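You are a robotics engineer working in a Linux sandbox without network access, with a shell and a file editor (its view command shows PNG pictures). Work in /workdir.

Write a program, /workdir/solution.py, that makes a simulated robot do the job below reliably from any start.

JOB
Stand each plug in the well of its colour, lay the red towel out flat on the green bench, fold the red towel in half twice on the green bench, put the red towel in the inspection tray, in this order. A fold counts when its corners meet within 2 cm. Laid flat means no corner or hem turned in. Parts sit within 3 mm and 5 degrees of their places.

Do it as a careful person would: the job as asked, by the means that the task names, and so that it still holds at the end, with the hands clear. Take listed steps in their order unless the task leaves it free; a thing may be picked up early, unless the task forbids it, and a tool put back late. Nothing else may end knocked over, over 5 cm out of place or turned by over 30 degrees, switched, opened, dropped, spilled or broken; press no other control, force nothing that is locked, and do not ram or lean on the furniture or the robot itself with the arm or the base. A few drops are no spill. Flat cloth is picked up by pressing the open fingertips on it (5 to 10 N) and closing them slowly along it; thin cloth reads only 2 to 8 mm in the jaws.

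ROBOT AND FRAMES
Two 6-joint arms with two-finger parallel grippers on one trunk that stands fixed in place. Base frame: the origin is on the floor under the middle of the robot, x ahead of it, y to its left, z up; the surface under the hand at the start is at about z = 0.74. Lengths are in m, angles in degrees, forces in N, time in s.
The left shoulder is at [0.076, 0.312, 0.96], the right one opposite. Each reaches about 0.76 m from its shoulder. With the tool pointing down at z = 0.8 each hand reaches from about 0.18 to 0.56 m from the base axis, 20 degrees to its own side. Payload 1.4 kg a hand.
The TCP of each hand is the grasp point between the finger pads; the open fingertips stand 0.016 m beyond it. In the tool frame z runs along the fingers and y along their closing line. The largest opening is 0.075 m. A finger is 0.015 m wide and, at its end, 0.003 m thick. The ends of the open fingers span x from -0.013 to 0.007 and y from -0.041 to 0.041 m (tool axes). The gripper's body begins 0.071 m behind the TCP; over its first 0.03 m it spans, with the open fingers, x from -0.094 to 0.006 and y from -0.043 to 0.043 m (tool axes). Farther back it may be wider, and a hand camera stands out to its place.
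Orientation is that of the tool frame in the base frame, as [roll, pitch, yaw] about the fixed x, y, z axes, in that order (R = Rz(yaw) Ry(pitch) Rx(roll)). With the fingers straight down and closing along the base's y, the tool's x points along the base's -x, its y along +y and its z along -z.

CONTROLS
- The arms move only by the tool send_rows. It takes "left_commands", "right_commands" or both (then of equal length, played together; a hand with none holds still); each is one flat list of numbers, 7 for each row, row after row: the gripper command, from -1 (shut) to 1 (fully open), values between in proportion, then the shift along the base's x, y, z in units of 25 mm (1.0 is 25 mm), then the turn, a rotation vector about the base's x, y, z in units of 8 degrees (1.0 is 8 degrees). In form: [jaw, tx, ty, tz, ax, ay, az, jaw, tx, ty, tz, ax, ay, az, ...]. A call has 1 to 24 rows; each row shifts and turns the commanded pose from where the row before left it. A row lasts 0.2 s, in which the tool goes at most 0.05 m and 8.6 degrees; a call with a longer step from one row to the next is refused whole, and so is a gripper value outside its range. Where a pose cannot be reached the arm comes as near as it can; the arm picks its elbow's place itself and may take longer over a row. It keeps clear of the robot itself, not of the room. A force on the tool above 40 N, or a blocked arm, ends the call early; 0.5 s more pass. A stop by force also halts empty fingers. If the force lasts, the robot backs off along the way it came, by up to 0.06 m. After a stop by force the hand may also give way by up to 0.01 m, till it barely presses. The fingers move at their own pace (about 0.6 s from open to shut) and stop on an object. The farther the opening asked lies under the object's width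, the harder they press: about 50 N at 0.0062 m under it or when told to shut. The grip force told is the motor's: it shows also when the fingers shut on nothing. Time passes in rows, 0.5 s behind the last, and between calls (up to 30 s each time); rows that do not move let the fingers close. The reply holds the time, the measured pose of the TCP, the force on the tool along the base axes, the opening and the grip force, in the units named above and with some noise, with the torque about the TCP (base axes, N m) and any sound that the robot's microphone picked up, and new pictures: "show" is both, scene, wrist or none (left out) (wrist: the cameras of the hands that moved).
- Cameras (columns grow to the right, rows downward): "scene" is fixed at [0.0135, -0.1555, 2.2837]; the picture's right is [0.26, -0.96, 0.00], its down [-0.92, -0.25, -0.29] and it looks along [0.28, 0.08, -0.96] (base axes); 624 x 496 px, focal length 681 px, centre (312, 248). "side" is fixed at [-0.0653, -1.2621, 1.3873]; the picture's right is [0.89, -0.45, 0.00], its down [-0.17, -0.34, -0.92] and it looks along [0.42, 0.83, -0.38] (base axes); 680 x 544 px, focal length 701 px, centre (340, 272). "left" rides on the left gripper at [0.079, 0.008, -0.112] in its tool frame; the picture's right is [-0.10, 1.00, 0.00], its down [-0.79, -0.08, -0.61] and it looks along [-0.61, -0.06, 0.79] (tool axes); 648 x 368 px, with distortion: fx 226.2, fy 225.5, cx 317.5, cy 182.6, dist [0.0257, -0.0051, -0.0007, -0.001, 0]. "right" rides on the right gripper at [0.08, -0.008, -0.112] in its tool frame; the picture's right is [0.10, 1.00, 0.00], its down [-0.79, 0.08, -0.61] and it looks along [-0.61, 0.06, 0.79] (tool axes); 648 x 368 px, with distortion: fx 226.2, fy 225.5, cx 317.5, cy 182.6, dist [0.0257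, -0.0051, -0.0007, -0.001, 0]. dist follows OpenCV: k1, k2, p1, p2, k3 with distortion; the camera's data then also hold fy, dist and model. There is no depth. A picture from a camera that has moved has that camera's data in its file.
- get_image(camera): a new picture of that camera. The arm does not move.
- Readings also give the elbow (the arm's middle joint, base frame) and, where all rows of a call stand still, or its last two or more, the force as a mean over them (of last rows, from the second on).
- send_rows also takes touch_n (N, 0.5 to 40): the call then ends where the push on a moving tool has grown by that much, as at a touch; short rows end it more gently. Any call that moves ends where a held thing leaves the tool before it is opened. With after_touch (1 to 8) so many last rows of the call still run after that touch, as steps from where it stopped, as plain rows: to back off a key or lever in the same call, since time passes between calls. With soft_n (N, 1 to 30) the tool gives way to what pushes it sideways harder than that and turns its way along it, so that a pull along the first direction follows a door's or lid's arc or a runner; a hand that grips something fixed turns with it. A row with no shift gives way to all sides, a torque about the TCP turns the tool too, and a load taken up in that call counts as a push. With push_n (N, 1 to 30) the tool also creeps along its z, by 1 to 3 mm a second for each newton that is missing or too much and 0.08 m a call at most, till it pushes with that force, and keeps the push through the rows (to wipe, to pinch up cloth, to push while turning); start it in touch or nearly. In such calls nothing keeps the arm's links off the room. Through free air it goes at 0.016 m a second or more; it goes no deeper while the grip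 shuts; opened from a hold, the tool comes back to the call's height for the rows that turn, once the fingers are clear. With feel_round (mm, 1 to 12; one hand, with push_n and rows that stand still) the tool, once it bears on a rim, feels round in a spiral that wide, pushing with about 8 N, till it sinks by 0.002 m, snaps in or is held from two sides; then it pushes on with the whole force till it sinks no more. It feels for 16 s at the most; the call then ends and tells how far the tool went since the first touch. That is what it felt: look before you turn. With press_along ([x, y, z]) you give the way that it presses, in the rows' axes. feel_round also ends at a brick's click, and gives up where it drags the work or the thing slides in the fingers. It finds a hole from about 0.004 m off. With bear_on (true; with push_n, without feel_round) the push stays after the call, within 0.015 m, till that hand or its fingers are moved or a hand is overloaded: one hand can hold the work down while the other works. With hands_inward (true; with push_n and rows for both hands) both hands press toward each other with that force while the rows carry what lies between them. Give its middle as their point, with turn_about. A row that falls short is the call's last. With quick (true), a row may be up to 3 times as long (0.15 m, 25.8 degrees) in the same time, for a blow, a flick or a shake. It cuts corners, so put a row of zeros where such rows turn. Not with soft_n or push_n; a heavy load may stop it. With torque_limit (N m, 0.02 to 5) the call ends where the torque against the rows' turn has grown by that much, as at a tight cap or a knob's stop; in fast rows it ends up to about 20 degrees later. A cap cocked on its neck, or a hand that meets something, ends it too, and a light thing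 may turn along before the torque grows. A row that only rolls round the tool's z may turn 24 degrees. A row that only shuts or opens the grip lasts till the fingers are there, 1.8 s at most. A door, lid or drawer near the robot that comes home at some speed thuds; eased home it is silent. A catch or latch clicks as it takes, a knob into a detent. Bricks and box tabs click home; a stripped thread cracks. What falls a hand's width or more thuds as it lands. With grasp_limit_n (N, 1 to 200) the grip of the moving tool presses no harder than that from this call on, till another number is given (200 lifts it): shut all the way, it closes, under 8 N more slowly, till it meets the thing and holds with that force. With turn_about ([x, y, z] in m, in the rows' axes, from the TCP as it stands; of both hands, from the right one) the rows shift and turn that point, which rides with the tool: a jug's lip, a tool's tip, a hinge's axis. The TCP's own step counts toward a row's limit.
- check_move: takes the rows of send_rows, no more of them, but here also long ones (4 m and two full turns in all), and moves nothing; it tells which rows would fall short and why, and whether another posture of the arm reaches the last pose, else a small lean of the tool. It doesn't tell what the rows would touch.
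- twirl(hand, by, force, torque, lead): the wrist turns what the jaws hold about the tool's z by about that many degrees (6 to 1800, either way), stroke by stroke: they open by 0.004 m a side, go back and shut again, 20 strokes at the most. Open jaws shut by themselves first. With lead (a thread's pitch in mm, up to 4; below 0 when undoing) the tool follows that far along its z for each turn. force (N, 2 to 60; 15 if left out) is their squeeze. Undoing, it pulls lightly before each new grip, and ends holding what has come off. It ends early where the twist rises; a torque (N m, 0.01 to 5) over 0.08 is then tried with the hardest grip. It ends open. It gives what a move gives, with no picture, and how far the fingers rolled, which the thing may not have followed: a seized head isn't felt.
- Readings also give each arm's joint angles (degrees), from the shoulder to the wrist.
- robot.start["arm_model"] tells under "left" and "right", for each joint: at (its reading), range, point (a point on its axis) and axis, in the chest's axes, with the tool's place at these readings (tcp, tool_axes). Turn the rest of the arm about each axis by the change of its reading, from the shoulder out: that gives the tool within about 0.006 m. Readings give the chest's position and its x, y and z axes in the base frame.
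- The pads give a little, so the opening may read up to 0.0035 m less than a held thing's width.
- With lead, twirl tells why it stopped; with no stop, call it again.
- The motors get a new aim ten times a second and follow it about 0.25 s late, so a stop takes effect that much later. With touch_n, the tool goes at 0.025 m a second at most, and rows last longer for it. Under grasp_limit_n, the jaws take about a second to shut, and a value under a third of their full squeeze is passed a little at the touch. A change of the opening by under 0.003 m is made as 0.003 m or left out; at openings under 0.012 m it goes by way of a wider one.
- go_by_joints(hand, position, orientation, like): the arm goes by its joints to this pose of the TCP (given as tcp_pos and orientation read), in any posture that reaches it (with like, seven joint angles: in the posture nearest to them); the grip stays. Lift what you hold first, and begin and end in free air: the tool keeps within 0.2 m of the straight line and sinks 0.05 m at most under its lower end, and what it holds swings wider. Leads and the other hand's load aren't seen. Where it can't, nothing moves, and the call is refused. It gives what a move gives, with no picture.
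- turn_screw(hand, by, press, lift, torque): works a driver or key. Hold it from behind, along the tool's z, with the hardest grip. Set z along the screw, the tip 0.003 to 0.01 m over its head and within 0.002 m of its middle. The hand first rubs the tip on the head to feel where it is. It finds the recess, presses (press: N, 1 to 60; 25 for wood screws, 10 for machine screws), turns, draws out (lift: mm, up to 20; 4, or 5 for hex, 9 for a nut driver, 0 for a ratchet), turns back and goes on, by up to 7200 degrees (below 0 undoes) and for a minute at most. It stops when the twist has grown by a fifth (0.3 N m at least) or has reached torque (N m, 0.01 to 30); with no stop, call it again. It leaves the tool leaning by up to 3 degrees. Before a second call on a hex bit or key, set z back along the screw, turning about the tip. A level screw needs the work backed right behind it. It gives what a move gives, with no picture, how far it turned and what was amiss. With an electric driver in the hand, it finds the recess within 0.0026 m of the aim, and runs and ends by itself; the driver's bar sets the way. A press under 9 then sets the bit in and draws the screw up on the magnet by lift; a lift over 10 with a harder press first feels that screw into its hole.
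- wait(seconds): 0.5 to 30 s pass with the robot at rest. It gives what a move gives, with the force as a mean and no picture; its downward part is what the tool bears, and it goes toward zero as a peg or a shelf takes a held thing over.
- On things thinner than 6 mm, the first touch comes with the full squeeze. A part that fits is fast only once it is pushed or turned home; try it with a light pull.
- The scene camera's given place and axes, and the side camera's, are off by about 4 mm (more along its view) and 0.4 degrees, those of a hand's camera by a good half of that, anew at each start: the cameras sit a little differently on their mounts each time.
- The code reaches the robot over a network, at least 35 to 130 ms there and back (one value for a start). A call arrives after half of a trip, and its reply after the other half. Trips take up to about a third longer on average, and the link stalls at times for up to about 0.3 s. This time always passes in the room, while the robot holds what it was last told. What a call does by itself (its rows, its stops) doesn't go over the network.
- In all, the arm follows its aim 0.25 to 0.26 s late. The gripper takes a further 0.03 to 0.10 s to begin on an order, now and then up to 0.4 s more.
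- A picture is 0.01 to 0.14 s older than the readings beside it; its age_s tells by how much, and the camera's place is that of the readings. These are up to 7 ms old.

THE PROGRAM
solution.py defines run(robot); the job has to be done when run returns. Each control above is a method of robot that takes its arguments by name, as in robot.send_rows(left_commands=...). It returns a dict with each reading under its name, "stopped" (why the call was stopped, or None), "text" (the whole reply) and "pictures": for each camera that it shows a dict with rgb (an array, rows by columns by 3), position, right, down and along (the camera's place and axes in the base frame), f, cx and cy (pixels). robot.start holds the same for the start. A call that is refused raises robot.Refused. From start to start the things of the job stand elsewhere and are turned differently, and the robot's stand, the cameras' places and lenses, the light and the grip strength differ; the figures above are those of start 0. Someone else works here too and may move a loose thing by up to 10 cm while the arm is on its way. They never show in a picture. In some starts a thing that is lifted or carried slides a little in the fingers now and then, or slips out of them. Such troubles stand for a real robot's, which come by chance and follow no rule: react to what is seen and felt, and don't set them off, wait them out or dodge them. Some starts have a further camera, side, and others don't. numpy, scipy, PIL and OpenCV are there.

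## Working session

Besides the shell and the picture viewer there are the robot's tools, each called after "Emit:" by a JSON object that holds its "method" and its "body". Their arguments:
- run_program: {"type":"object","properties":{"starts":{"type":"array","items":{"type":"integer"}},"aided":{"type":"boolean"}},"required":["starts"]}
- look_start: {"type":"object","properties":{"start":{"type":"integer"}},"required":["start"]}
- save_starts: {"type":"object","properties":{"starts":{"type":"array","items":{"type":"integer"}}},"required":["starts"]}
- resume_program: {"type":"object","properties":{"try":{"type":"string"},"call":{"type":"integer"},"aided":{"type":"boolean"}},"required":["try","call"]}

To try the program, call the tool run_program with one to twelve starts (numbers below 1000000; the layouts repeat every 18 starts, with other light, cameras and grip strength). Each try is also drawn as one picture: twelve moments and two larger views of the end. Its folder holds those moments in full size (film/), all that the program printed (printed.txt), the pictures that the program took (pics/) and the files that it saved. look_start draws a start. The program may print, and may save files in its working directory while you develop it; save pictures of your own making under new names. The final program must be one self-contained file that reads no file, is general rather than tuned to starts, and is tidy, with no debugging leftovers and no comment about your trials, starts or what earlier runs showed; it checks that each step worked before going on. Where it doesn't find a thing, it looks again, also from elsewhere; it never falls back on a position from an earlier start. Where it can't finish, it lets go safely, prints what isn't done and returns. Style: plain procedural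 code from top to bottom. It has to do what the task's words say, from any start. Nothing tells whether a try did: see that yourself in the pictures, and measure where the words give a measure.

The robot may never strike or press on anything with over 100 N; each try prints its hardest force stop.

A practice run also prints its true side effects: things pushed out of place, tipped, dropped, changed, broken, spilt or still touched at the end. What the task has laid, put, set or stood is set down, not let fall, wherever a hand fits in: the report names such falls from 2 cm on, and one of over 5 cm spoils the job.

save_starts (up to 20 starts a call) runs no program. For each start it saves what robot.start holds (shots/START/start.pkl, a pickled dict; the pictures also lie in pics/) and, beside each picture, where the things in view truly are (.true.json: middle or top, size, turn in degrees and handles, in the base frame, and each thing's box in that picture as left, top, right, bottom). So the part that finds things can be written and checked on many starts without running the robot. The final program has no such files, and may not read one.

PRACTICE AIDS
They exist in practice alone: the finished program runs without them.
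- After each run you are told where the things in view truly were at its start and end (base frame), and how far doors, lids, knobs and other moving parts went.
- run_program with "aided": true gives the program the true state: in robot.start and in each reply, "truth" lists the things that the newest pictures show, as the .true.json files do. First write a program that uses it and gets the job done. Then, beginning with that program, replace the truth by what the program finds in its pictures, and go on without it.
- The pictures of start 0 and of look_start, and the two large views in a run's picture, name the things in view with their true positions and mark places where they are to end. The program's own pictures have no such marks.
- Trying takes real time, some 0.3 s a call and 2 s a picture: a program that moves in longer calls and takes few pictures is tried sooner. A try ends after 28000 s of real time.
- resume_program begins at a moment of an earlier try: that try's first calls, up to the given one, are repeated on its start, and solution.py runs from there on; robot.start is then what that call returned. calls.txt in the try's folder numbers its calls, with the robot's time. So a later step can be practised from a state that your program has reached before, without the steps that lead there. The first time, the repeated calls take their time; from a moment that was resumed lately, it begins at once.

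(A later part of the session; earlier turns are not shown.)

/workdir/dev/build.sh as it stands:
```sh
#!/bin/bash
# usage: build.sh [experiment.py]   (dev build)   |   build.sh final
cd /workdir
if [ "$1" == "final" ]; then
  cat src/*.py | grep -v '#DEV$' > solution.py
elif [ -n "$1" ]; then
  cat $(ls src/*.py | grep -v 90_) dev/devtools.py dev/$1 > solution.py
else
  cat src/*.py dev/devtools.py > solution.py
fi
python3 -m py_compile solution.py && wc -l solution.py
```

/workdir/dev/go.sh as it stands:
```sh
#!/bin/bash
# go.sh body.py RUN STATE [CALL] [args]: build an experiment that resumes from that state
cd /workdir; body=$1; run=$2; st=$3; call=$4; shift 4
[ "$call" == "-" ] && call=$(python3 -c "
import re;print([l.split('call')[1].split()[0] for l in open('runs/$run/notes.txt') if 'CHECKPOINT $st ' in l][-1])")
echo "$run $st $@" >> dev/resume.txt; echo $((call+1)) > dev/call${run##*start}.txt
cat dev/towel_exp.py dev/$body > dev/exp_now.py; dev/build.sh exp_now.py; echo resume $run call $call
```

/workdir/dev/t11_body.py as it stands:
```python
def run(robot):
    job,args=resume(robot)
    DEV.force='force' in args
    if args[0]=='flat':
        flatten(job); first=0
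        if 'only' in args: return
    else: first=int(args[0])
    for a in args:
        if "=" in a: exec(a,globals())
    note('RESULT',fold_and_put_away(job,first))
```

```bash
cd /workdir; cat src/70_cloth_moves.py src/76_fold.py
```

```text
# ---------------------------------------------------------------- handling cloth

def wrapped(angle):
    return (angle + np.pi) % (2 * np.pi) - np.pi


def tip(job, hand):
    place, axes = pose(job, hand)
    return place + TIP * axes[:, 2]


def tool_yaw(axes):
    return heading(axes[:, 1]) - np.pi / 2


def ground_place(point, axes):
    """Where the TCP is when the lowest part of the fingertips is at this point."""
    return point - axes @ [np.interp(axes[2, 0], [-0.15, 0.15], [0.006, -0.010]), 0, TIP]


def elbow_is_bent(q, axes):
    """A straight arm reads forces badly; the less the hand leans, the more easily it can bend the elbow by leaning."""
    return np.degrees(q[2]) > np.interp(-axes[2, 2], [0.3, 0.75, 1.0], [34, 48, 58])


def pinch_holds(job, around, hand, spots, leans=(0, 12, 24, 36, 46, 54, -15, -30)):
    """Ways for a hand to pinch cloth, the best first. Each spot gives a point, the heading that the jaws close along,
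    their opening and a cost."""
    holds = []
    on_bench = [spot for spot in spots
                if np.all((np.abs(spot.point) + np.abs(direction(spot.closing)) * spot.opening / 2)[:2] < BENCH_HALF - 0.004)]
    for spot, side in itertools.product(on_bench, (-90, 90)):
        yaw, ways = spot.closing + np.radians(side), []
        for lean in leans:
            axes = tool_axes(yaw, np.radians(lean))
            place = ground_place(spot.point + 0.003 * EZ, axes)
            cost = pose_cost(job, around, hand, place, axes) + (lean / 18) ** 2 + spot.cost
            cost += 5 * (not elbow_is_bent(motor_joints(job, hand, place + 0.03 * EZ, axes), axes))
            ways.append(Record(**{**vars(spot), "cost": cost}, hand=hand, yaw=yaw, axes=axes))
        holds.append(min(ways, key=lambda way: way.cost))
    return sorted((hold for hold in holds if hold.cost < np.inf), key=lambda hold: hold.cost)


def corner_holds(job, around, hand, corner, top_only=False):
    """Ways to pinch the very tip of a corner: one finger pins it, the other sweeps it up from the bench.
    With both fingers on the cloth, they take its top layer only."""
    spots = []
    for turn in np.radians([0, -22, 22, -45, 45]):
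        closing = direction(heading(corner.inward) + turn)
        middle = 0.012 * corner.inward + 0.015 * closing if top_only else 0.023 * corner.inward + (0.007 * abs(turn) - 0.015) * closing
        spots.append(Record(point=corner.tip + middle, closing=heading(closing), opening=0.030, cost=(turn / 0.6) ** 2, corner=corner,
                            creep=0.6 * closing, dip=0.0 if top_only else 0.04))
    return pinch_holds(job, around, hand, spots)


def press(job, poses, push):
    """Bring the fingertips of one hand or of both from close above to these poses, and press them down."""
    above = {hand: [(place + 0.02 * EZ, axes)] for hand, (place, axes) in poses.items()}
    move(job, above, speed=0.08, rest=1)
    for hand in poses:
        settle(job, hand, *above[hand][0])
    move(job, {hand: [(place + 0.001 * EZ, axes)] for hand, (place, axes) in poses.items()}, speed=0.04, touch_n=TOUCH)
    send(job, {hand: [[jaw(job, hand), 0, 0, 0, 0, 0, 0]] * 4 for hand in poses}, push_n=push, press_along=[0, 0, -1])


def rub(job, hands, opening, creep=np.zeros(3)):
    """Close or open the jaws slowly while the fingertips press on the cloth; the hand creeps with them by so much
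    for each unit that they close."""
    for hand in hands:
        job.arms[hand].opening, job.arms[hand].least_width = opening, -1.0
    for _ in range(4):
        now = max(job.reply[hand + "_grip_width"] for hand in hands)
        widths = np.r_[np.arange(now, max(opening, 0.0125), np.copysign(0.006, opening - now)), opening, opening, opening]
        rows = [[2 * width / FULL_OPEN - 1, *job.frame @ creep * -closed / 0.025, 0, 0, 0]
                for width, closed in zip(widths[1:], np.diff(widths))]
        if send(job, {hand: rows for hand in hands}, push_n=FIRM_PUSH, press_along=[0, 0, -1]) or now < 0.0125:
            break
    [state(job, hand, "pinched", tip(job, hand)) for hand in hands]  #DEV


def rise(job, hands, by):
    move(job, {hand: [(pose(job, hand)[0] + by * EZ, pose(job, hand)[1])] for hand in hands}, speed=0.05, rest=1)


def pinch(job, hand, place, axes, creep):
    """Pinch up some cloth firmly. True if the hand has some."""
    press(job, {hand: (place, axes)}, FIRM_PUSH)
    rub(job, [hand], 0.0, creep)
    rise(job, [hand], 0.015)
    job.arms[hand].least_width = CLOTH_LEAST / 2 if job.reply[hand + "_grip_width"] > CLOTH_LEAST else -1.0
    return is_holding(job, hand)


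def take_corner(job, hold, leeway=0.04):
    """Look at the place of a hold from close by, as it may have moved (by the leeway at most), and pinch it; after
    a miss, a little farther in. The hand dips so that its outer finger keeps to the bench."""
    hand, corner, offset = hold.hand, Record(**vars(hold.corner)), hold.point - hold.corner.tip
    axes = rotation(np.cross(direction(hold.closing), EZ) * hold.dip) @ hold.axes
    for attempt, farther in enumerate((0.0, 0.003, 0.008, 0.015)):
        place = ground_place(corner.tip + offset + farther * corner.inward, axes)
        job.arms[hand].opening = hold.opening + farther / 2
        travel(job, hand, place + 0.07 * EZ, axes, height=0.06 if attempt else 0.10, rest=1)
        view = hand_view(job, hand)
        moved = corner_shift(view, corner)
        note("corner moved", moved)  #DEV
        if moved is None or length(moved) > leeway + 0.01 * (attempt > 0):
            return False
        corner.tip = corner.tip + moved
        if pinch(job, hand, place + moved - at_height(drift(job, hand, view), 0.0), axes, hold.creep):
            hold.point = corner.tip + offset + farther * corner.inward
            return True
    return False


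def eased(job, hand, point, axes):
    """The pose with the fingertips at this point, leant from these axes no more than the arm's reach asks; or None."""
    across = np.cross(direction(heading(point - arm_base(job, hand))), EZ)
    leans = [across * lean for lean in range(-72, 125, 4)] + [job.frame[1] * lean for lean in range(4, 45, 4)]
    for lean in sorted(leans, key=length):
        leant = rotation(np.radians(lean)) @ axes
        q = motor_joints(job, hand, point - TIP * leant[:, 2], leant)
        if slack(q) > 4 and elbow_is_bent(q, leant) and room(job, hand, q, 0.01) > 0.008:
            return point - TIP * leant[:, 2], leant
    return None


def upright(job, hand, point, yaw=None):
    """A key for tip_paths: the fingers point down at this point, and are turned as near to a yaw as the wrist allows."""
    out = heading(point - arm_base(job, hand))
    return np.asarray(point, float), tool_axes(out if yaw is None else out + np.clip(wrapped(yaw - out), -1.9, 1.9))


def arms_meet(job, joints):
    """Whether two arms with shut jaws come too close while they go in step through these joint angles."""
    return len(joints) == 2 and any(arm_gap(*(arm_balls(job, hand, q, 0.01) for hand, q in zip(joints, qs))) < 0.003
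                                    for qs in zip(*joints.values()))


def tip_paths(job, keys, starts=None):
    """Poses that lead the fingertips of hands in step and in straight lines through keys (a point and the wanted axes);
    None if that cannot be done."""
    stops = {}
    for hand in keys:
        poses = [starts[hand] if starts else pose(job, hand)] + [eased(job, hand, *key) for key in keys[hand]]
        if any(stop is None for stop in poses):
            return None
        stops[hand] = np.array([np.r_[place + TIP * axes[:, 2], motor_joints(job, hand, place, axes)] for place, axes in poses])
    if arms_meet(job, {hand: rows[1:, 3:] for hand, rows in stops.items()}):
        return None
    spans = np.max([np.maximum(length(steps[:, :3]) / 0.029, np.abs(steps[:, 3:]).max(1) / 0.13)
                    for steps in (np.diff(rows, axis=0) for rows in stops.values())], 0)
    paths = {hand: [eased(job, hand, row[:3], true_pose(job, hand, row[3:])[1])
                    for a, b, span in zip(rows, rows[1:], spans) for row in np.linspace(a, b, 2 + int(span))[1:]]
             for hand, rows in stops.items()}
    if any(step is None for path in paths.values() for step in path):
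        return None
    return None if arms_meet(job, {hand: [motor_joints(job, hand, *step) for step in paths[hand]] for hand in paths}) else paths


def lead(job, keys, **options):
    paths = tip_paths(job, keys)
    if paths is None:
        raise Trouble("the towel cannot be led that way")
    return move(job, paths, **options)


def let_go(job, hands=HANDS):
    """Lower what the hands hold to the bench, open the jaws gently and rise clear of the cloth."""
    for hand in hands:
        if is_holding(job, hand) and tip(job, hand)[2] > 0.06:
            go_vertically(job, hand, 0.05)
    set_jaws(job, hands, 0.03, rows=3)
    for hand in hands:
        if tip(job, hand)[2] < 0.09:
            go_vertically(job, hand, 0.10)


def go_vertically(job, hand, height):
    place, axes = pose(job, hand)
    goal = at_height(tip(job, hand), height)
    move(job, tip_paths(job, {hand: [(goal, axes)]}) or {hand: [(goal - TIP * axes[:, 2], axes)]}, speed=0.08)


# ---------------------------------------------------------------- folding the towel and putting it away

# For each fold and for the way into the tray: how wide the jaws begin, where they stop, and from what width on they are jammed.
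PLEATS = (Record(opening=0.030, shut=0.0015, jammed=0.0065, inset=0.014, shift=0.002),
          Record(opening=0.062, shut=0.0045, jammed=0.0065, inset=0.019, shift=0.006),
          Record(opening=0.044, shut=0.0030, jammed=0.0120, inset=0.008))
LAY_TILT = np.radians(45)


def pleat_holds(job, around, hand, point, closing, opening):
    """Ways to pinch up a pleat across a line through a point, with all leans that will do."""
    spot = Record(point=point, closing=heading(closing), opening=opening, cost=0.0)
    return [hold for lean in (0, 12, 22, 30, 38, 46, 54) for hold in pinch_holds(job, around, hand, [spot], [lean])]


def hold_pose(hold):
    return ground_place(hold.point, hold.axes), hold.axes


def carry_keys(holds, way, stops, tilt):
    """Keys that lift a pleat to the first stop's height, turn it square to a way, and lead its middle through the stops.
    The fingers tilt to point back along the way."""
    turned = rotation(EZ * wrapped(2 * (heading(way) - holds[0].closing)) / 2)
    middle = np.mean([hold.point for hold in holds], 0)
    return {hold.hand: [(at_height(hold.point, 0.04), hold.axes), (at_height(hold.point, stops[0][2]), hold.axes)]
            + [(stop + turned @ (hold.point - middle), rotation(np.cross(EZ, way) * tilt) @ turned @ hold.axes) for stop in stops]
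            for hold in holds}


def best_carry(job, choices, way, stops, tilt=0.0):
    """The best plan to lead a pleat through stops, from choices of holds for one hand or for both; or None."""
    plans = []
    for holds in choices:
        keys = carry_keys(holds, way, stops, tilt)
        strain = sum(ramp(reach(job, hand, point - TIP * axes[:, 2], axes), 6, -30) for hand in keys for point, axes in keys[hand][1::2])
        balls = [arm_balls(job, hold.hand, motor_joints(job, hold.hand, *hold_pose(hold)), hold.opening) for hold in holds]
        gap = arm_gap(*balls) if len(balls) == 2 else 1.0
        if gap > 0.008:
            plans.append(Record(cost=sum(hold.cost for hold in holds) + 6 * strain + 4 * ramp(gap, 0.04, 0.008),
                                holds=holds, way=way, stops=stops, tilt=tilt, keys=keys))
    return next((plan for plan in sorted(plans, key=lambda plan: plan.cost)[:40]
                 if tip_paths(job, plan.keys, {hold.hand: hold_pose(hold) for hold in plan.holds})), None)


def take_pleats(job, towel, plan, pleat, creep=np.zeros(3)):
    """Pinch up the pleats of a plan gently, which keeps their layers in place. A flat-topped pleat jams the jaws:
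    it is then smoothed out and taken a little to one side. True if the pleats are held."""
    poses = approach(job, towel, {hold.hand: hold_pose(hold) for hold in plan.holds}, pleat.opening)
    if not poses:
        return False
    for aside in (0.0, 0.004, -0.004, 0.008, -0.002):
        press(job, {hand: (place + aside * plan.way, axes) for hand, (place, axes) in poses.items()}, FIRM_PUSH)
        rub(job, poses, pleat.shut, creep)
        side_shot(job, True); towel_truth(job, "pleat")  #DEV
        if job.reply["right_grip_width"] < pleat.jammed or pleat is PLEATS[0]:
            for hold in plan.holds:
                hold.point = tip(job, hold.hand)
            return True
        rub(job, poses, pleat.opening, creep)
    return False


def carry(job, plan):
    """Lift the pleats that the hands hold, lead them through a plan's stops and let go."""
    hands, keys = [hold.hand for hold in plan.holds], carry_keys(plan.holds, plan.way, plan.stops, plan.tilt)
    for part, rest in ((slice(3), 5), (slice(3, None), 1)):
        for _ in range(3):
            if lead(job, {hand: keys[hand][part] for hand in hands}, speed=0.08, rest=rest) or part.start:
                break
        [state(job, hand, "  carried", tip(job, hand), np.degrees(np.arcsin(pose(job, hand)[1][:, 2] @ plan.way))) for hand in hands]  #DEV
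        side_shot(job, True); towel_truth(job, "carried")  #DEV
    set_jaws(job, hands, 0.016, rows=2)
    ends = {hand: pose(job, hand) for hand in hands}
    move(job, {hand: [(place + 0.02 * plan.way + up * EZ, axes) for up in (0.012, 0.07)] for hand, (place, axes) in ends.items()}, speed=0.06)


def fold_sides(towel, folds):
    """The two sides whose middles the next fold joins, the left one first."""
    sides = sides_of(towel)
    first = 1 if folds == 0 or sides[1].span + sides[3].span > sides[0].span + sides[2].span else 0
    return sorted(sides[first::2], key=lambda side: side.inward[1])


def plan_fold(job, towel, folds):
    """Both hands lift the towel by the line of the fold, so that it hangs in half, and lay it down toward the robot."""
    around, pleat, sides = surroundings(job), PLEATS[folds], fold_sides(towel, folds)
    ahead = unit(np.cross(sides[0].tip - sides[1].tip, EZ))
    choices = itertools.product(*(pleat_holds(job, around, hand, side.tip + pleat.inset * side.inward + pleat.shift * ahead, ahead, pleat.opening)
                                  for hand, side in zip(HANDS, sides)))
    end = np.array([max(between_arms(job)[0] + 0.255, -0.29), towel_home(job)[1], 0.0])
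    depth = (TOWEL_SIDE - pleat.opening) / 2 + 0.012
    stops = ((0.24, depth + 0.03), (0.235, depth + 0.008), (0.17, depth - 0.022), (0.07, 0.05), (0.035, 0.016), (0.0, 0.012))
    return best_carry(job, choices, -EX, [at_height(end + to_go * EX, height) for to_go, height in stops], LAY_TILT)


def plan_turn(job, towel):
    """Plan to turn the half towel so that its long sides lie to the left and the right, with the hems at the right."""
    ends = fold_sides(towel, 0)
    points = {hand: end.tip + 0.06 * end.inward for hand, end in zip(HANDS, ends)}
    square, middle = wrapped(np.pi / 2 - heading(ends[0].tip - ends[1].tip)), (ends[0].tip + ends[1].tip) / 2
    plans = (plan_slide(job, points, middle, [(towel_home(job) - 0.01 * EX, square - turn)]) for turn in np.radians([90, 75, 60]))
    return next(filter(None, plans), None)


def plan_entry(job, towel):
    """Plan to bring the folded towel beside the tray, with its last fold, the near side, toward that."""
    near, _, far, _ = sides_of(towel)
    way = rotation(EZ * job.rack[2]) @ -EY
    entry = in_rack(job.rack, [TRAY_AHEAD, TRAY_HALF + 0.07, 0.0]) - TOWEL_SIDE / 4 * way
    middle, turn = (near.tip + far.tip) / 2, wrapped(heading(-way) - heading(near.inward))
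    plans = [plan_slide(job, {hand: middle}, middle, [(entry - 0.03 * way, turn), (entry, turn)]) for hand in HANDS]
    return min(filter(None, plans), key=lambda plan: plan.cost, default=None)


def plan_tray(job, towel):
    """One hand takes the folded edge that faces the tray, and draws the towel in over the rim."""
    around, pleat, side = surroundings(job), PLEATS[2], sides_of(towel)[1]
    way, depth = rotation(EZ * job.rack[2]) @ -EY, 2 * (towel.middle - side.tip) @ side.inward
    end = in_rack(job.rack, [TRAY_AHEAD, 0.0, 0.0]) + (depth / 2 - 0.022) * way
    stops = [at_height(end - back * way, z) for back, z in ((0.22, 0.07), (0.10, 0.07), (0.03, 0.045), (0.0, 0.028), (0.0, 0.018))]
    choices = [[hold] for hand in HANDS for hold in pleat_holds(job, around, hand, side.tip + pleat.inset * side.inward, side.inward, pleat.opening)]
    return best_carry(job, choices, way, stops)


def is_in_tray(job, towel):
    local = (towel.outline - in_rack(job.rack, [TRAY_AHEAD, 0.0, 0.0])) @ rotation(EZ * job.rack[2])
    return np.abs(local).max() < TRAY_HALF + 0.004


def fold(job, towel, folds):
    plan = plan_fold(job, towel, folds)
    note("FOLD", folds, plan and (plan.cost, [(h.point, round(np.degrees(wrapped(h.yaw))), round(np.degrees(np.arccos(min(1, -h.axes[2, 2]))))) for h in plan.holds]))  #DEV
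    if plan is None:
        raise Trouble("the towel cannot be folded where it lies")
    if not take_pleats(job, towel, plan, PLEATS[folds]):
        return False
    carry(job, plan)
    return True


def draw_into_tray(job, towel):
    plan = plan_tray(job, towel)
    if plan is None:
        raise Trouble("the towel cannot be drawn into the tray from where it lies")
    if not take_pleats(job, towel, plan, PLEATS[2], 0.5 * sides_of(towel)[1].inward):
        return False
    carry(job, plan)
    return True


def fold_and_put_away(job, first=0):
    """From flat, go through the steps for as long as the towel keeps the shape that it should have. True if it ends in the tray."""
    steps = [(0, lambda towel: fold(job, towel, 0)),
             (1, lambda towel: slide(job, towel, plan_turn(job, towel))),
             (1, lambda towel: fold(job, towel, 1)),
             (2, lambda towel: slide(job, towel, plan_entry(job, towel))),
             (2, lambda towel: draw_into_tray(job, towel))]
    for index, (folds, step) in list(enumerate(steps))[first:]:
        for _ in range(3):
            towel = find_towel(job)
            checkpoint(job, "f%d" % index)  #DEV
            if not has_shape(towel, folds) and not DEV.force:
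                return False
            done = step(towel)
            let_go(job)
            if done:
                break
        else:
            return False
    towel = find_towel(job)
    checkpoint(job, "end")  #DEV
    return has_shape(towel, 2) and is_in_tray(job, towel)
```

```bash
cd /workdir; dev/go.sh t11_body.py 039_start5 f2 420 2 force; cat dev/devtools.py dev/towel_exp.py
```

```text
2419 solution.py
resume 039_start5 call 420


import pickle, os, sys, time
DEV = Record(n=0, notes=None, truth=None, truth0=None, calls=0, force=False, side=False, t0=time.time())
def note(*a):
    if DEV.notes is None:
        DEV.notes = open('notes.txt', 'w') if os.path.exists('calls.txt') or '/runs/' in os.getcwd() else sys.stdout
    with np.printoptions(precision=3, suppress=True, linewidth=200):
        print('[%d]' % DEV.calls, *[round(float(x), 4) if isinstance(x, (float, np.floating)) else x for x in a], file=DEV.notes, flush=True)
def dev_view(job, name, view, picture):
    if '/runs/' not in os.getcwd(): return
    DEV.n += 1
    os.makedirs('v', exist_ok=True)
    d = {k: v for k, v in vars(view).items() if k not in ('rgb', 'soft', 'light', 'bench', 'wood', 'red', 'hidden', 'shades')}
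    d['png'] = cv2.imencode('.png', np.asarray(picture['rgb'])[..., ::-1])[1]
    d['hid'] = cv2.imencode('.png', (view.hidden > 0.5).astype(np.uint8))[1]; d.pop('gripper', None); d.update(rack=job.rack, leaflet=job.leaflet and vars(job.leaflet), truth0=DEV.truth0)
    d.update(truth=DEV.truth, origin=job.origin, frame=job.frame, calls=DEV.calls, name=name)
    pickle.dump(d, open('v/%03d_%s.pkl' % (DEV.n, name), 'wb'))
    view.tag = DEV.n
class Spy:
    def __init__(s, robot):
        s._r = robot; s.start = robot.start; s.Refused = robot.Refused; DEV.truth = DEV.truth0 = robot.start.get('truth')
    def __getattr__(s, name):
        f = getattr(s._r, name)
        def g(**kw):
            DEV.calls += 1
            r = f(**kw)
            if r.get('pictures'): DEV.truth = r.get('truth')
            if r.get('stopped') and 'touch' not in r['stopped']: note('STOP', r['stopped'][:110])
            for k in r:
                if 'sound' in k or 'heard' in k: note('SOUND', k, r[k])
            return r
        return g
def true_thing(job, name):
    found = [t for t in DEV.truth or [] if t['name'] == name]
    return found[-1] if found else None
def true_frame(truth, frame):
    b = [t for t in truth if t['name'] == 'green bench' and 'top' in t][0]
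    yaw = heading(frame[:, 0]); y = np.radians(b['yaw']); y += np.round((yaw - y) / (np.pi / 2)) * np.pi / 2
    return np.array(b['top']), rotation(EZ * y)
def to_bench(job, p):
    o, f = true_frame(DEV.truth0, job.frame) if DEV.truth0 else (job.origin, job.frame)
    return (np.asarray(p, float) - o) @ f
def checkpoint(job, name):
    note('CHECKPOINT', name, 'call', DEV.calls, 'clock', job.reply.get('clock'))
    pickle.dump(({k: v for k, v in vars(job).items() if k not in ('robot', 'reply')}, DEV.calls), open('state_%s.pkl' % name, 'wb'))
def restore(robot, path):
    d, DEV.calls = pickle.load(open(path, 'rb'))
    job = Record(robot=robot, **d)
    job.reply = robot.wait(seconds=0.5); DEV.calls = int(open('/workdir/dev/call%d.txt' % start_number()).read())
    for h in HANDS:
        if job.reply[h + '_grip_width'] > 0.015: job.arms[h].opening = job.reply[h + '_grip_width']; job.arms[h].least_width = -1.0
    return job
def state(job, h, tag='', *more):
    r = job.reply; note(tag, h, pose(job, h)[0], 'F', r[h + '_force'], 'w', r[h + '_grip_width'], r[h + '_grip_force'], (r['stopped'] or '')[:16], *more)
def true_plug(job, colour):
    t = true_thing(job, colour + ' setting plug')
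    return t and (to_bench(job, t['centre']), t['tilt'])
def check_plug(job, colour, fit, foot=None):
    t = true_plug(job, colour)
    note('  plug', colour, fit and round(float(fit.score), 2), fit and t and (fit.foot + 0.028 * fit.up - t[0]) * 1000, t, fit and np.degrees(np.arccos(fit.up[2])), '' if foot is None else (fit.foot - foot) * 1000)
def check_held(job, hand, colour, view, grip, fit):
    t = true_plug(job, colour)
    note('  held', colour, 'w', job.reply[hand + '_grip_width'], round(float(fit.score), 2), t and ((view.tool[0] + view.tool[1] @ grip + 0.028 * EZ - t[0]) * 1000, (fit.foot + 0.028 * EZ - t[0]) * 1000, t[1]), 'drift', drift(job, hand, view) * 1000)
def towel_truth(job, tag=''):
    t = true_thing(job, 'red towel')
    if not t: return None
    C = to_bench(job, t['own_corners'])
    note('TOWEL', tag, C.ravel(), 'open', t['lies_open'], 'top', round(t['top_z'] - 0.74, 3), 'gaps', np.array([length(a - b) for a, b in itertools.combinations(C, 2)]).round(3) * 1000)
    return C
def side_shot(job, must=False):
    if not DEV.truth0: return
    if 'side' in job.robot.start['pictures'] or DEV.side: job.robot.get_image(camera='side')
    elif must: job.robot.get_image(camera='scene')
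def start_number():
    import re
    return int(re.findall(r'start(\d+)', os.getcwd())[-1])
def look(job,tag,wrist=False):
    view=look_at_bench(job); C=towel_truth(job,tag); side_shot(job); view.mask=job.towel_map
    if wrist:
        mid=at_height(map_place(np.argwhere(job.towel_map).mean(0)),0.0)
        h=min(HANDS,key=lambda h:length(arm_base(job,h)-mid)); out=heading(mid-arm_base(job,h))
        P=eased(job,h,*upright(job,h,mid+0.2*EZ-0.03*direction(out),out))
        if P: travel(job,h,*P,rest=1); hand_view(job,h)
    job.towel_map=job.towel_map&False
    return C,view
def resume(robot):
    spec=[l.split() for l in open('/workdir/dev/resume.txt') if l.split() and l.split()[0].endswith('start%d'%start_number())][-1]
    return restore(Spy(robot),'/workdir/runs/%s/state_%s.pkl'%(spec[0],spec[1])),spec[2:]
```

Emit:
{"method": "resume_program", "body": {"try": "039_start5", "call": 420, "aided": true}}

```text
start 5: the program ran to its end; ended at 747 s after 38 calls; force stops 0; side effects: none; picture: runs/056_start5/film.png
truly, at the start (base frame, m): white setting plug middle [0.359, 0.187, 0.768], turned -33.0 degrees; yellow setting plug middle [0.316, 0.2, 0.768], turned -112.0 degrees; orange setting plug middle [0.542, 0.149, 0.768], turned 27.0 degrees; green setting plug middle [0.463, 0.13, 0.768], turned -95.0 degrees; blue setting plug middle [0.477, 0.247, 0.768], turned -91.0 degrees; black setting plug middle [0.356, 0.131, 0.768], turned -125.0 degrees; red towel middle [0.462, -0.087, 0.76], its own corners [[0.484, -0.096, 0.741], [0.523, -0.2, 0.755], [0.392, -0.033, 0.741], [0.467, 0.024, 0.741]], 21% lying open; green bench top [0.598, -0.18, 0.74], turned -90.0 degrees; inspection tray top [0.497, -0.47, 0.744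], turned -90.0 degrees; inspection tray middle [0.458, -0.47, 0.752], turned -90.0 degrees
truly, at the end (base frame, m): white setting plug middle [0.344, -0.368, 0.776], turned -136.0 degrees; yellow setting plug middle [0.344, -0.408, 0.776], turned -105.0 degrees; orange setting plug middle [0.344, -0.448, 0.776], turned -92.0 degrees; green setting plug middle [0.344, -0.488, 0.776], turned 58.0 degrees; blue setting plug middle [0.344, -0.528, 0.776], turned 134.0 degrees; black setting plug middle [0.344, -0.568, 0.776], turned -46.0 degrees; red towel middle [0.428, 0.005, 0.742], its own corners [[0.602, -0.087, 0.746], [0.603, -0.079, 0.741], [0.248, -0.071, 0.741], [0.251, -0.078, 0.741]], 50% lying open; green bench top [0.598, -0.18, 0.74], turned -90.0 degrees; inspection tray top [0.497, -0.47, 0.744], turned -90.0 degrees; inspection tray middle [0.458, -0.47, 0.752], turned -90.0 degrees; inspection leaflet middle [0.795, -0.274, 0.873], turned -98.0 degrees
```

```bash
cd /workdir; cat src/00_head.py src/72_outline.py src/74_spread.py src/75_slide.py
```

```text
"""Stand six plugs in their wells, then flatten a towel, fold it twice and lay it in the tray.

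All places are kept in the bench frame: origin in the middle of the bench top, x away from
the robot, y to its left, z up. Lengths are in m.
"""
import itertools
from types import SimpleNamespace as Record

import cv2
import numpy as np
from scipy import ndimage
from scipy.optimize import least_squares

EX, EY, EZ = np.eye(3)
HANDS = ("left", "right")

# The things of the job.
BENCH_Z = 0.74
BENCH_HALF = np.array([0.3497, 0.4593])
BENCH_BEVEL = 0.0012
RACK_TOP = 0.024
RACK_HALF = np.array([0.0385, 0.1203])
WELLS_MIDDLE = np.array([0.0078, 0.0019, 0.0])
WELL_PITCH = 0.040
WELL_FLOOR = 0.008
TRAY_FLOOR = 0.004
TRAY_AHEAD = 0.161
TRAY_HALF = 0.119
COLOURS = ("white", "yellow", "orange", "green", "blue", "black")
FOOT_RADIUS = {colour: 0.009 + 0.0015 * i for i, colour in enumerate(COLOURS)}
FOOT_TOP = 0.020
PLUG_TOP = 0.056
PLUG_ROW = ([-0.012, -0.112, 0.0], [0.012, 0.112, WELL_FLOOR + PLUG_TOP])
HANDLE_RADIUS = 0.0072
LYING_HEIGHT = 0.0095
LYING_TILT = dict(zip(COLOURS, np.radians([93, 96, 97, 100, 100, 94])))
TOWEL_SIDE = 0.352

# The robot.
ARM_BASE = {"left": np.array([0.06, 0.3, 0.96]), "right": np.array([0.06, -0.3, 0.96])}
SHOULDER_OUT, UPPER_ARM, FOREARM, WRIST = 0.02, 0.264, 0.2523, 0.074
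FOREARM_BEND = np.radians(13.76)
TCP_FROM_WRIST = np.array([0.044, 0.0, 0.1665])
JOINT_RANGE = np.radians([[-148, 148], [-88, 118], [22, 175], [-88, 88], [-88, 88], [-118, 118]])
SLAB = ([-0.10, -0.43, 0.797], [0.16, 0.43, 0.86])
POST = ([-0.14, -0.05, 0.0], [-0.02, 0.05, 2.0])
FULL_OPEN = 0.075
TIP = 0.016

# Handling the plugs.
GRIP_HEIGHT = 0.045
PLUG_OPENING = 0.030
CARRY_RISE = 0.09
RELAY_COST = 3.0
HOLDS = list(itertools.product(HANDS, (0, 12, 24, 36, 46, 54, 60, -15, -30, -42, -48)))
TOUCH = 12.0

# Handling the towel.
CLOTH_LEAST = 0.0007
LONGEST_HANG = 0.47
LIGHT_PUSH, FIRM_PUSH = 4.0, 8.0
SLIDE_OPENING = 0.070

# The map of the bench: x down the rows, y along the columns.
CELL = 0.002
MAP_HALF = BENCH_HALF + 0.10


class Trouble(Exception):
    """A step of the job could not be done."""


class Slipped(Exception):
    """A hand has lost what it held."""


# ---------------------------------------------------------------- the towel's outline

def towel_in(view, z=0.004):
    """What a view shows of the towel: the places that it covers, its outline (anticlockwise), middle and area; or None."""
    red = (top_view(view, view.red, z) > 0.5) & (top_view(view, view.hidden, z) < 0.5)
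    parts = blobs(grown(shrunk(grown(red, 1), 2), 1))
    if not parts or parts[0].sum() * CELL ** 2 < 0.002:
        return None
    covered = ndimage.binary_fill_holes(parts[0])
    points = at_height(map_place(np.argwhere(covered)), 0.0)
    border = cv2.findContours(covered.astype(np.uint8), cv2.RETR_EXTERNAL, cv2.CHAIN_APPROX_NONE)[0][0][:, 0, ::-1]
    return Record(covered=covered, points=points, outline=at_height(map_place(border), 0.0),
                  middle=points.mean(0), area=len(points) * CELL ** 2)


def corner_near(towel, end):
    """A tip of the outline, the way inward from it, and the angle that the towel fills round it."""
    near = towel.points[length(towel.points - end) < 0.045]
    return Record(tip=end, inward=unit(near.mean(0) - end), angle=2 * len(near) * CELL ** 2 / 0.045 ** 2)


def outermost(towel, outward):
    out = towel.outline @ outward
    end = towel.outline[np.argmax(out)]
    return corner_near(towel, towel.outline[(out > out.max() - 0.002) & (length(towel.outline - end) < 0.01)].mean(0))


def corner_shift(view, corner):
    """How far from its known place a close view shows a corner; None if it doesn't show it."""
    steps = np.arange(-0.05, 0.05, 0.001)
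    points = corner.tip + at_height(np.stack(np.meshgrid(steps, steps), -1), 0.003)
    pixels = project(view, points)
    red = shrunk((sample(view.red, pixels) > 0.5) & (sample(view.hidden, pixels) < 0.5) & in_picture(view, pixels), 1)
    offsets = at_height(points[red] - corner.tip, 0.0)
    if len(offsets) < 100:
        return None
    out = -offsets @ corner.inward - 0.25 * np.abs(offsets @ np.cross(EZ, corner.inward))
    moved = offsets[out > out.max() - 0.002].mean(0)
    return moved - 0.001 * corner.inward if length(moved) < 0.04 else None


def outline_corners(towel):
    """The tips of the outline, anticlockwise."""
    corners = []
    for corner in sorted((outermost(towel, direction(angle)) for angle in np.radians(np.arange(0, 360, 15))), key=lambda corner: corner.angle):
        if all(length(corner.tip - other.tip) > 0.035 for other in corners):
            corners.append(corner)
    return sorted(corners, key=lambda corner: heading(corner.tip - towel.middle))


def hems(towel):
    """Pairs of tips that may be the two ends of one side of the towel, with the towel on the left of the way from
    the first to the second; the likeliest first. The far one is best: it trailed when the towel was laid out."""
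    found = []
    for first, second in itertools.permutations(outline_corners(towel), 2):
        span, along = length(second.tip - first.tip), unit(second.tip - first.tip)
        beyond = np.max((towel.outline - first.tip) @ np.cross(along, EZ))
        chord = np.linspace(first.tip, second.tip, 12)
        wavy = length(chord[:, None] - towel.outline).min(1).max()
        if 0.24 < span < 0.38 and beyond < 0.035 and wavy < 0.045:
            blunt = sum((max(np.degrees(corner.angle) - 105, 0) / 15) ** 2 + (max(75 - np.degrees(corner.angle), 0) / 30) ** 2
                        for corner in (first, second))
            short = (max(TOWEL_SIDE - 0.015 - span, 0) / 0.03) ** 2
            found.append(Record(cost=blunt + short + (max(beyond, wavy) / 0.025) ** 2 + 1.5 * (1 - along[1]), ends=(first, second)))
    return sorted(found, key=lambda hem: hem.cost)


def four_corners(towel):
    """The corners (anticlockwise) of a towel that lies about as a rectangle. Beside its tip, each has the place where
    the lines of its two sides meet."""
    middle, short, long, yaw = bounding_rectangle(towel.outline)
    offsets, lines = towel.outline - at_height(middle, 0.0), []
    for side in range(4):
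        out, along = direction(yaw + side * np.pi / 2), direction(yaw + (side + 1) * np.pi / 2)
        near = (np.abs(offsets @ along) < 0.38 * (long, short)[side % 2]) & (offsets @ out > 0)
        slope, reach = np.polyfit(offsets[near] @ along, offsets[near] @ out + CELL / 2, 1) if near.sum() > 4 else (0.0, 0.0)
        lines.append(np.r_[(out - slope * along)[:2], reach])
    corners = []
    for side in range(4):
        pair, outward = np.array([lines[side - 1], lines[side]]), direction(yaw + (side - 0.5) * np.pi / 2)
        meeting = at_height(middle + np.linalg.lstsq(pair[:, :2], pair[:, 2], rcond=None)[0], 0.0)
        corners.append(Record(tip=outermost(towel, outward).tip, inward=-outward, meeting=meeting))
    return corners


def sides_of(towel):
    """The near, right, far and left side of a towel that lies about as a rectangle: the middle, the way inward and the length."""
    corners = four_corners(towel)
    sides = [Record(tip=(a.meeting + b.meeting) / 2, inward=unit(np.cross(EZ, b.meeting - a.meeting)), span=length(b.meeting - a.meeting))
             for a, b in zip(corners, corners[1:] + corners[:1])]
    near = int(np.argmax([side.inward[0] for side in sides]))
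    return sides[near:] + sides[:near]


def fills_rectangle(towel):
    _, short, long, _ = bounding_rectangle(towel.outline)
    return towel.area > 0.82 * short * long


def has_shape(towel, folds):
    """Whether the outline is that of the towel laid flat and folded in half so many times."""
    if not fills_rectangle(towel):
        return False
    spans = np.sort([side.span for side in sides_of(towel)])
    missing = max((corner.tip - corner.meeting) @ corner.inward for corner in four_corners(towel))
    note("SHAPE", folds, round(towel.area / TOWEL_SIDE ** 2, 3), spans * 1000, missing * 1000)  #DEV
    over = spans - TOWEL_SIDE * np.where(np.arange(4) < 2 * folds, 0.5, 1.0)
    return (over.min() > -0.015 and over.max() < 0.012 + 0.004 * folds and missing < 0.0125 + 0.004 * folds
            and towel.area > (0.955 - 0.04 * folds) * TOWEL_SIDE ** 2 / 2 ** folds)


def shows_towel(view, towel):
    """Whether a hand's view shows the towel where it was."""
    near = length(map_points()[..., :2] - view.tool[0][:2]) < 0.16
    seen = near & (top_view(view, 1 - view.hidden, 0.006) > 0.99)
    wrong = seen & np.where(top_view(view, view.red, 0.006) > 0.5, ~grown(towel.covered, 6), shrunk(towel.covered, 6))
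    note("  wrong", round(wrong.sum() * CELL ** 2 * 1e4, 1))  #DEV
    return wrong.sum() * CELL ** 2 < 0.0030


def find_towel(job):
    """The towel as the scene camera shows it, or else as a hand's camera does."""
    towel = towel_in(look_at_bench(job))
    towel_truth(job, "look"); side_shot(job)  #DEV
    for x, y in itertools.product((-0.25, 0.0), (0.0, 0.3, -0.3)):
        point = None if towel else next(viewpoints(job, np.array([x, y, 0.0])), None)
        if point:
            travel(job, point.hand, point.place, point.axes, rest=1)
            towel = towel_in(scene_view(job)) or towel_in(hand_view(job, point.hand))
    if towel is None:
        raise Trouble("the towel was not found")
    return towel


# ---------------------------------------------------------------- spreading the towel

def between_arms(job):
    return (arm_base(job, "left") + arm_base(job, "right")) / 2


def lay_lane(job, span):
    """The far and the near end of the free way along which a towel of this width is laid out."""
    y = np.clip(between_arms(job)[1], job.rack[1] + TRAY_HALF + 0.055 + span / 2, BENCH_HALF[1] - 0.04 - span / 2)
    xs = np.arange(-BENCH_HALF[0] + 0.035, 0.08, 0.005)
    lines = np.stack(np.meshgrid(xs, y + np.linspace(-0.5, 0.5, 5) * span, 0.07, indexing="ij"), -1).reshape(len(xs), -1, 3)
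    gaps = fixed_distance(job, lines).min(1)
    return np.array([xs[gaps > 0.03][-1], y, 0.0]), np.array([xs[gaps > 0.048][0], y, 0.0])


def lay_stops(job, span):
    """The way of the middle between two hands that hang the towel up and lay it out toward the robot.
    Held by a hem it is as deep as it is wide; held across, the wider it is the less deep."""
    depth = min(TOWEL_SIDE - 0.008, 0.12 / span)
    far, near = lay_lane(job, span)
    far[0] = min(far[0], near[0] + max(depth + 0.06, 0.32))
    down = max(near[0] + 0.03, far[0] - 0.06 - 1.2 * depth)
    return np.array([[x, near[1], z] for x, z in ((far[0], depth + 0.04), (far[0], depth + 0.008), (far[0] - 0.05, depth - 0.022),
                                                 (down, 0.045), (near[0], 0.022), (near[0], 0.006))])


def hang_keys(job, plan):
    """Keys that lift the towel from two holds and bring it to the start of its way, stretched all along."""
    left, right = (hold.point for hold in plan.holds)
    span, line = length((left - right)[:2]), heading(left - right)
    turn, start, end = wrapped(np.pi / 2 - line), (left + right) / 2, lay_stops(job, span)[0]
    keys = {}
    for hold, side in zip(plan.holds, (0.5, -0.5)):
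        keys[hold.hand] = [(at_height(hold.point, 0.04), hold.axes)]
        for share in np.linspace(0, 1, 2 + int(abs(turn) / 0.25)):
            middle = at_height(start + share * (end - start), np.interp(share, [0, 0.5], [0.12, end[2]]))
            keys[hold.hand].append(upright(job, hold.hand, middle + side * span * direction(line + share * turn),
                                           plan.yaws[hold.hand] - (1 - share) * turn))
    return keys


def lay_keys(job, plan, span):
    return {hand: [upright(job, hand, middle + side * span * EY, plan.yaws[hand]) for middle in lay_stops(job, span)[1:]]
            for hand, side in zip(HANDS, (0.5, -0.5))}


def draw_taut(job):
    """Move the hands apart until the cloth between them pulls. Returns the span at which it is just straight."""
    for step in range(20):
        line = unit(tip(job, "left") - tip(job, "right"))
        send(job, {hand: [[-1, *job.frame @ line * side * 0.1, 0, 0, 0]] * 2 + [[-1, 0, 0, 0, 0, 0, 0]] * 2 for hand, side in zip(HANDS, (1, -1))})
        pulls = [-side * np.array(job.reply[hand + "_force"]) @ job.frame @ line for hand, side in zip(HANDS, (1, -1))]
        if min(pulls) > 4:
            break
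    note("  taut", step, length(tip(job, "left") - tip(job, "right")), np.array(pulls))  #DEV
    return length(tip(job, "left") - tip(job, "right")) - 0.004


def lay_out(job, plan):
    """Lift the towel by the two holds of a plan and lay it out. The hands keep hold."""
    lead(job, hang_keys(job, plan), speed=0.12, rest=1)
    keys = lay_keys(job, plan, draw_taut(job))
    side_shot(job); towel_truth(job, "hanging")  #DEV
    lead(job, keys, speed=0.10, rest=1)
    side_shot(job); towel_truth(job, "laid"); note("  tips", tip(job, "left"), tip(job, "right"))  #DEV


def plan_lay(job, choices, inside=None):
    """The best pair of holds (from a list of left and right ones) to lay the towel out by, and the yaws that they
    then take; or None. The corners of a hem are turned to face the side on which a point inside the towel lies."""
    plans, middle = [], lay_lane(job, 0.3)[1] + 0.15 * EX
    for holds in choices:
        line, span = heading(holds[0].point - holds[1].point), length(holds[0].point - holds[1].point)
        turn, yaws, cost = wrapped(np.pi / 2 - line), {}, 0.0
        for hold, side in zip(holds, (0.5, -0.5)):
            yaws[hold.hand] = hold.yaw + turn
            if inside is not None:
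                across = line + np.pi / 2 * np.sign(wrapped(heading(inside - hold.point) - line))
                yaws[hold.hand] += 0.8 * wrapped(across - hold.closing)
            possible = tool_yaw(upright(job, hold.hand, middle + side * span * EY, yaws[hold.hand])[1])
            cost += hold.cost + 4 * abs(wrapped(possible - yaws[hold.hand]))
        plans.append(Record(cost=cost + turn ** 2, holds=holds, yaws=yaws, span=span))
    for plan in sorted(plans, key=lambda plan: plan.cost)[:12]:
        starts = {hold.hand: (ground_place(hold.point, hold.axes), hold.axes) for hold in plan.holds}
        hang, lay = hang_keys(job, plan), lay_keys(job, plan, plan.span)
        if tip_paths(job, {hand: hang[hand] + lay[hand] for hand in HANDS}, starts):
            return plan
    return None


def plan_hem(job, towel, hem):
    around = surroundings(job)
    return plan_lay(job, [holds for ends in (hem.ends, hem.ends[::-1]) for holds in itertools.product(
        *(corner_holds(job, around, hand, end)[:4] for hand, end in zip(HANDS, ends)))], towel.middle)


def take_and_lay(job, plan, leeway=0.04):
    if all(take_corner(job, hold, leeway) for hold in plan.holds):
        lay_out(job, plan)


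def plan_beside(job, kept, corner, inside=None):
    """Plan to lay the towel out by a hold that one hand keeps and by a corner for the other hand."""
    axes = pose(job, kept.hand)[1]
    now = Record(hand=kept.hand, point=tip(job, kept.hand), axes=axes, yaw=tool_yaw(axes), cost=0.0,
                 closing=kept.closing + tool_yaw(axes) - kept.yaw)
    holds = corner_holds(job, surroundings(job), other_hand(kept.hand), corner, top_only=inside is not None)[:6]
    return plan_lay(job, [(now, hold) if kept.hand == "left" else (hold, now) for hold in holds], inside)


def drag_keys(job, hand, hanging):
    """Keys to hang the towel up from one hand and draw it out along the bench toward that hand's side."""
    start, way = (job.rack[1] + 0.21, 1) if hand == "left" else (min(arm_base(job, "left")[1], 0.38), -1)
    travel = min(hanging, start - job.rack[1] - 0.15) if hand == "right" else hanging
    stops = ((0.0, hanging + 0.05), (0.0, hanging), (travel - 0.07, hanging - travel + 0.08), (travel + 0.02, hanging - travel + 0.05))
    return [upright(job, hand, np.array([-0.16, start + way * gone, height])) for gone, height in stops]


def plan_drag(job, towel):
    """The best hold to hang the towel up from one hand, or None."""
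    around, holds = surroundings(job), []
    for hand in HANDS:
        keys = drag_keys(job, hand, LONGEST_HANG)
        if all(eased(job, hand, *key) for key in keys):
            effort = 5 * length(keys[0][0] - arm_base(job, hand)) + 20 * keys[-1][0][2]
            holds += [Record(**{**vars(hold), "cost": hold.cost + 1.5 * corner.angle + effort})
                      for corner in outline_corners(towel) for hold in corner_holds(job, around, hand, corner)[:1]]
    return min(holds, key=lambda hold: hold.cost, default=None)


def drag_out(job, hold):
    """Draw the towel out from one hand: its trailing end is then a corner. Returns a plan to take that too, or None."""
    hanging, plan = LONGEST_HANG, None
    for _ in range(2):
        keys, here = drag_keys(job, hold.hand, hanging), tip(job, hold.hand)
        lead(job, {hold.hand: [(here + 0.10 * EZ, pose(job, hold.hand)[1]), upright(job, hold.hand, at_height(here, hanging - 0.05)), keys[0]]}, rest=4)
        lead(job, {hold.hand: keys[1:]}, speed=0.12, rest=1)
        towel = towel_in(scene_view(job))
        towel_truth(job, "dragged")  #DEV
        if towel is None:
            return None
        end = outermost(towel, unit(at_height(keys[0][0] - keys[-1][0], 0.0)))
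        plan, hanging = plan_beside(job, hold, end), length(end.tip - tip(job, hold.hand))
        note("  end", end.tip, hanging, plan and plan.cost)  #DEV
        if hanging > LONGEST_HANG - 0.05 or (plan and plan.cost < 6):
            break
    return plan


def lay_by_ends(job, towel):
    """From any hold, find two corners next to each other and lay the towel out by them. The end that trails from
    one hand is a corner; what trails from that one and the first hold is a corner next to it."""
    hold = plan_drag(job, towel)
    if hold is None:
        raise Trouble("no edge of the towel can be reached")
    first, second = HANDS.index(hold.hand), HANDS.index(other_hand(hold.hand))
    park(job, HANDS[second], away=True)
    plan = take_corner(job, hold) and drag_out(job, hold)
    if not (plan and take_corner(job, plan.holds[second])):
        return
    lay_out(job, plan)
    let_go(job, [hold.hand])
    park(job, hold.hand, lay_lane(job, 0.4)[1] + np.array([[x, y, 0] for x in (0.1, 0.2, 0.3) for y in (-0.12, 0, 0.12)]))
    towel = towel_in(scene_view(job))
    plan = towel and plan_beside(job, plan.holds[second], outermost(towel, EX), towel.middle)
    if plan and take_corner(job, plan.holds[first]):
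        lay_out(job, plan)


def move_towel_aside(job):
    """Lift the towel off whatever it may hide, and set it down elsewhere. Returns where it lay, or None."""
    towel = towel_in(look_at_bench(job))
    hold = towel and plan_drag(job, towel)
    if not hold:
        return None
    spots = [np.array([x, y, 0.0]) for x in (-0.22, -0.08) for y in np.arange(-0.02, 0.37, 0.04)]
    ways = [[upright(job, hold.hand, at_height(spot, height)) for height in (LONGEST_HANG, 0.25, 0.05)]
            for spot in sorted(spots, key=lambda spot: -min(length(spot - towel.middle), 0.3))]
    keys = next((way for way in ways if all(eased(job, hold.hand, *key) for key in way)), None)
    park(job, other_hand(hold.hand), away=True)
    try:
        if keys and take_corner(job, hold):
            lead(job, {hold.hand: [(at_height(hold.point, 0.12), hold.axes),
                                   upright(job, hold.hand, at_height(towel.middle, LONGEST_HANG))] + keys}, speed=0.12)
    except Slipped:
        pass
    let_go(job)
    return towel.middle


# ---------------------------------------------------------------- sliding the towel along the bench

def approach(job, towel, poses, opening):
    """Bring hands above these poses and look. Returns the poses less the arms' drift; None if the towel has moved."""
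    middle, found = np.mean([place for place, _ in poses.values()], 0), {}
    for hand, (place, axes) in poses.items():
        job.arms[hand].opening = opening
        apart = unit(place - middle) * max(0.11 - length(place - middle), 0)
        travel(job, hand, place + apart + 0.06 * EZ, axes, beside=bool(found), rest=1)
        view = hand_view(job, hand)
        if not shows_towel(view, towel):
            return None
        found[hand] = place - at_height(drift(job, hand, view), 0.0), axes
    return found


def on_floor(place, axes, floor=0.0):
    """This pose, raised or lowered until the lowest part of the sliding fingertips is at the floor's height."""
    lowest = min(axes[2] @ [x, side * SLIDE_OPENING / 2, TIP] for x in (-0.010, 0.006) for side in (-1, 1))
    return at_height(place, floor - lowest), axes


def plan_slide(job, points, anchor, stops):
    """Plan for hands to press on points of the towel and slide it, so that an anchor on it goes through stops;
    each is a place and the turn since the start. None if that cannot be done."""
    stops = np.array([np.r_[place[:2], turn] for place, turn in [(anchor, 0.0)] + stops])
    steps = np.vstack([stops[:1]] + [np.linspace(a, b, 2 + int(abs(b[2] - a[2]) / 0.25))[1:] for a, b in zip(stops, stops[1:])])
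    choices = {hand: [] for hand in points}
    for hand, yaw in itertools.product(points, np.radians([0, 30, -30, 60, -60, 90, -90])):
        keys = [(at_height(step, 0.004) + rotation(EZ * step[2]) @ at_height(points[hand] - anchor, 0.0), tool_axes(yaw + step[2]))
                for step in steps]
        poses = list(itertools.takewhile(bool, (eased(job, hand, *key) for key in keys)))
        leans = np.arccos(np.minimum([-axes[2, 2] for _, axes in poses], 1))
        if len(poses) == len(keys) and leans.max() < 0.9:
            choices[hand].append(Record(cost=abs(yaw) + 3 * leans.mean() + 3 * np.ptp(leans), keys=keys, start=poses[0]))
    for ways in sorted(itertools.product(*choices.values()), key=lambda ways: sum(way.cost for way in ways))[:8]:
        starts = {hand: way.start for hand, way in zip(points, ways)}
        paths = tip_paths(job, {hand: way.keys for hand, way in zip(points, ways)}, starts)
        if paths:
            return Record(cost=sum(way.cost for way in ways), starts=starts, paths=paths)
    return None


def slide(job, towel, plan):
    """Carry out a plan to slide the towel. True if that was done."""
    poses = plan and approach(job, towel, {hand: on_floor(*start) for hand, start in plan.starts.items()}, SLIDE_OPENING)
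    if not poses:
        return False
    press(job, poses, LIGHT_PUSH)
    floors = {hand: pose(job, hand)[0][2] - poses[hand][0][2] for hand in poses}
    note("slide", plan.cost, floors)  #DEV
    done = move(job, {hand: [on_floor(*step, floors[hand]) for step in plan.paths[hand]] for hand in poses},
                speed=0.06, push_n=LIGHT_PUSH, press_along=[0, 0, -1])
    [state(job, hand, "slid") for hand in poses]  #DEV
    for hand in poses:
        go_vertically(job, hand, 0.06)
    return done


def towel_home(job):
    """Where the middle of the towel lies best while it is flat."""
    return lay_lane(job, TOWEL_SIDE)[1] + 0.16 * EX


def plan_comb(job, towel, hands, over, then):
    """Plan to push the towel's near side over the edge of the bench, where whatever is turned in falls open, and to
    draw it back. The stops that follow are for the middle of the far side, with turns from square to the bench."""
    near, _, far, _ = sides_of(towel)
    lane, square = lay_lane(job, TOWEL_SIDE)[1], -heading(near.inward)
    middle = near.tip + (lane[0] + BENCH_HALF[0] + over) * near.inward
    aside = np.cross(EZ, near.inward) * (near.span / 2 - 0.06) * (len(hands) - 1)
    depth = rotation(EZ * square) @ (far.tip - near.tip)
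    y = np.clip(near.tip[1], lane[1] - 0.04, lane[1] + 0.04)
    pushed = np.array([-BENCH_HALF[0] - over, y, 0.0]) + depth
    stops = [(pushed + (over + 0.03) * EX, 0.0), (pushed, 0.0), (pushed + (over + 0.04) * EX, 0.0)] + then
    return plan_slide(job, {hand: middle + side * aside for hand, side in zip(hands, (1, -1))}, far.tip,
                      [(place, square + turn) for place, turn in stops])


def is_spread(towel):
    """Whether the towel lies open but for a strip or a corner."""
    return towel.area > 0.7 * TOWEL_SIDE ** 2 and fills_rectangle(towel)


def plan_hem_lay(job, towel):
    plans = [(hem, plan_hem(job, towel, hem)) for hem in hems(towel)[:4] if hem.cost < 6]
    return min(((2 * hem.cost + 0.3 * plan.cost, plan) for hem, plan in plans if plan), key=lambda pair: pair[0], default=(0, None))[1]


def flatten(job):
    """Lay the towel out and comb its near hem, until it is seen to lie flat."""
    combed, hem_lays = False, 0
    for _ in range(24):
        towel = find_towel(job)
        checkpoint(job, "s%d" % DEV.calls)  #DEV
        if combed and has_shape(towel, 0):
            return
        try:
            if is_spread(towel) and not combed:
                near, _, far, _ = sides_of(towel)
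                over = np.clip(TOWEL_SIDE + 0.015 - length(far.tip - near.tip), 0.05, 0.075)
                plan = plan_comb(job, towel, HANDS, over, [(towel_home(job) + TOWEL_SIDE / 2 * EX, 0.0)])
                note("COMB", over, plan and plan.cost)  #DEV
                combed = slide(job, towel, plan) or plan is None
                continue
            combed = False
            plan = plan_hem_lay(job, towel) if hem_lays < 3 and towel.area > 0.55 * TOWEL_SIDE ** 2 else None
            hem_lays = hem_lays + 1 if plan else 0
            note("BY HEM" if plan else "DRAG")  #DEV
            if plan:
                take_and_lay(job, plan)
            else:
                lay_by_ends(job, towel)
        except (Slipped, Trouble) as trouble:
            print("Starting again with the towel:", trouble)
            note("SLIPPED", repr(trouble))  #DEV
        let_go(job)
    raise Trouble("the towel would not lie flat")
```

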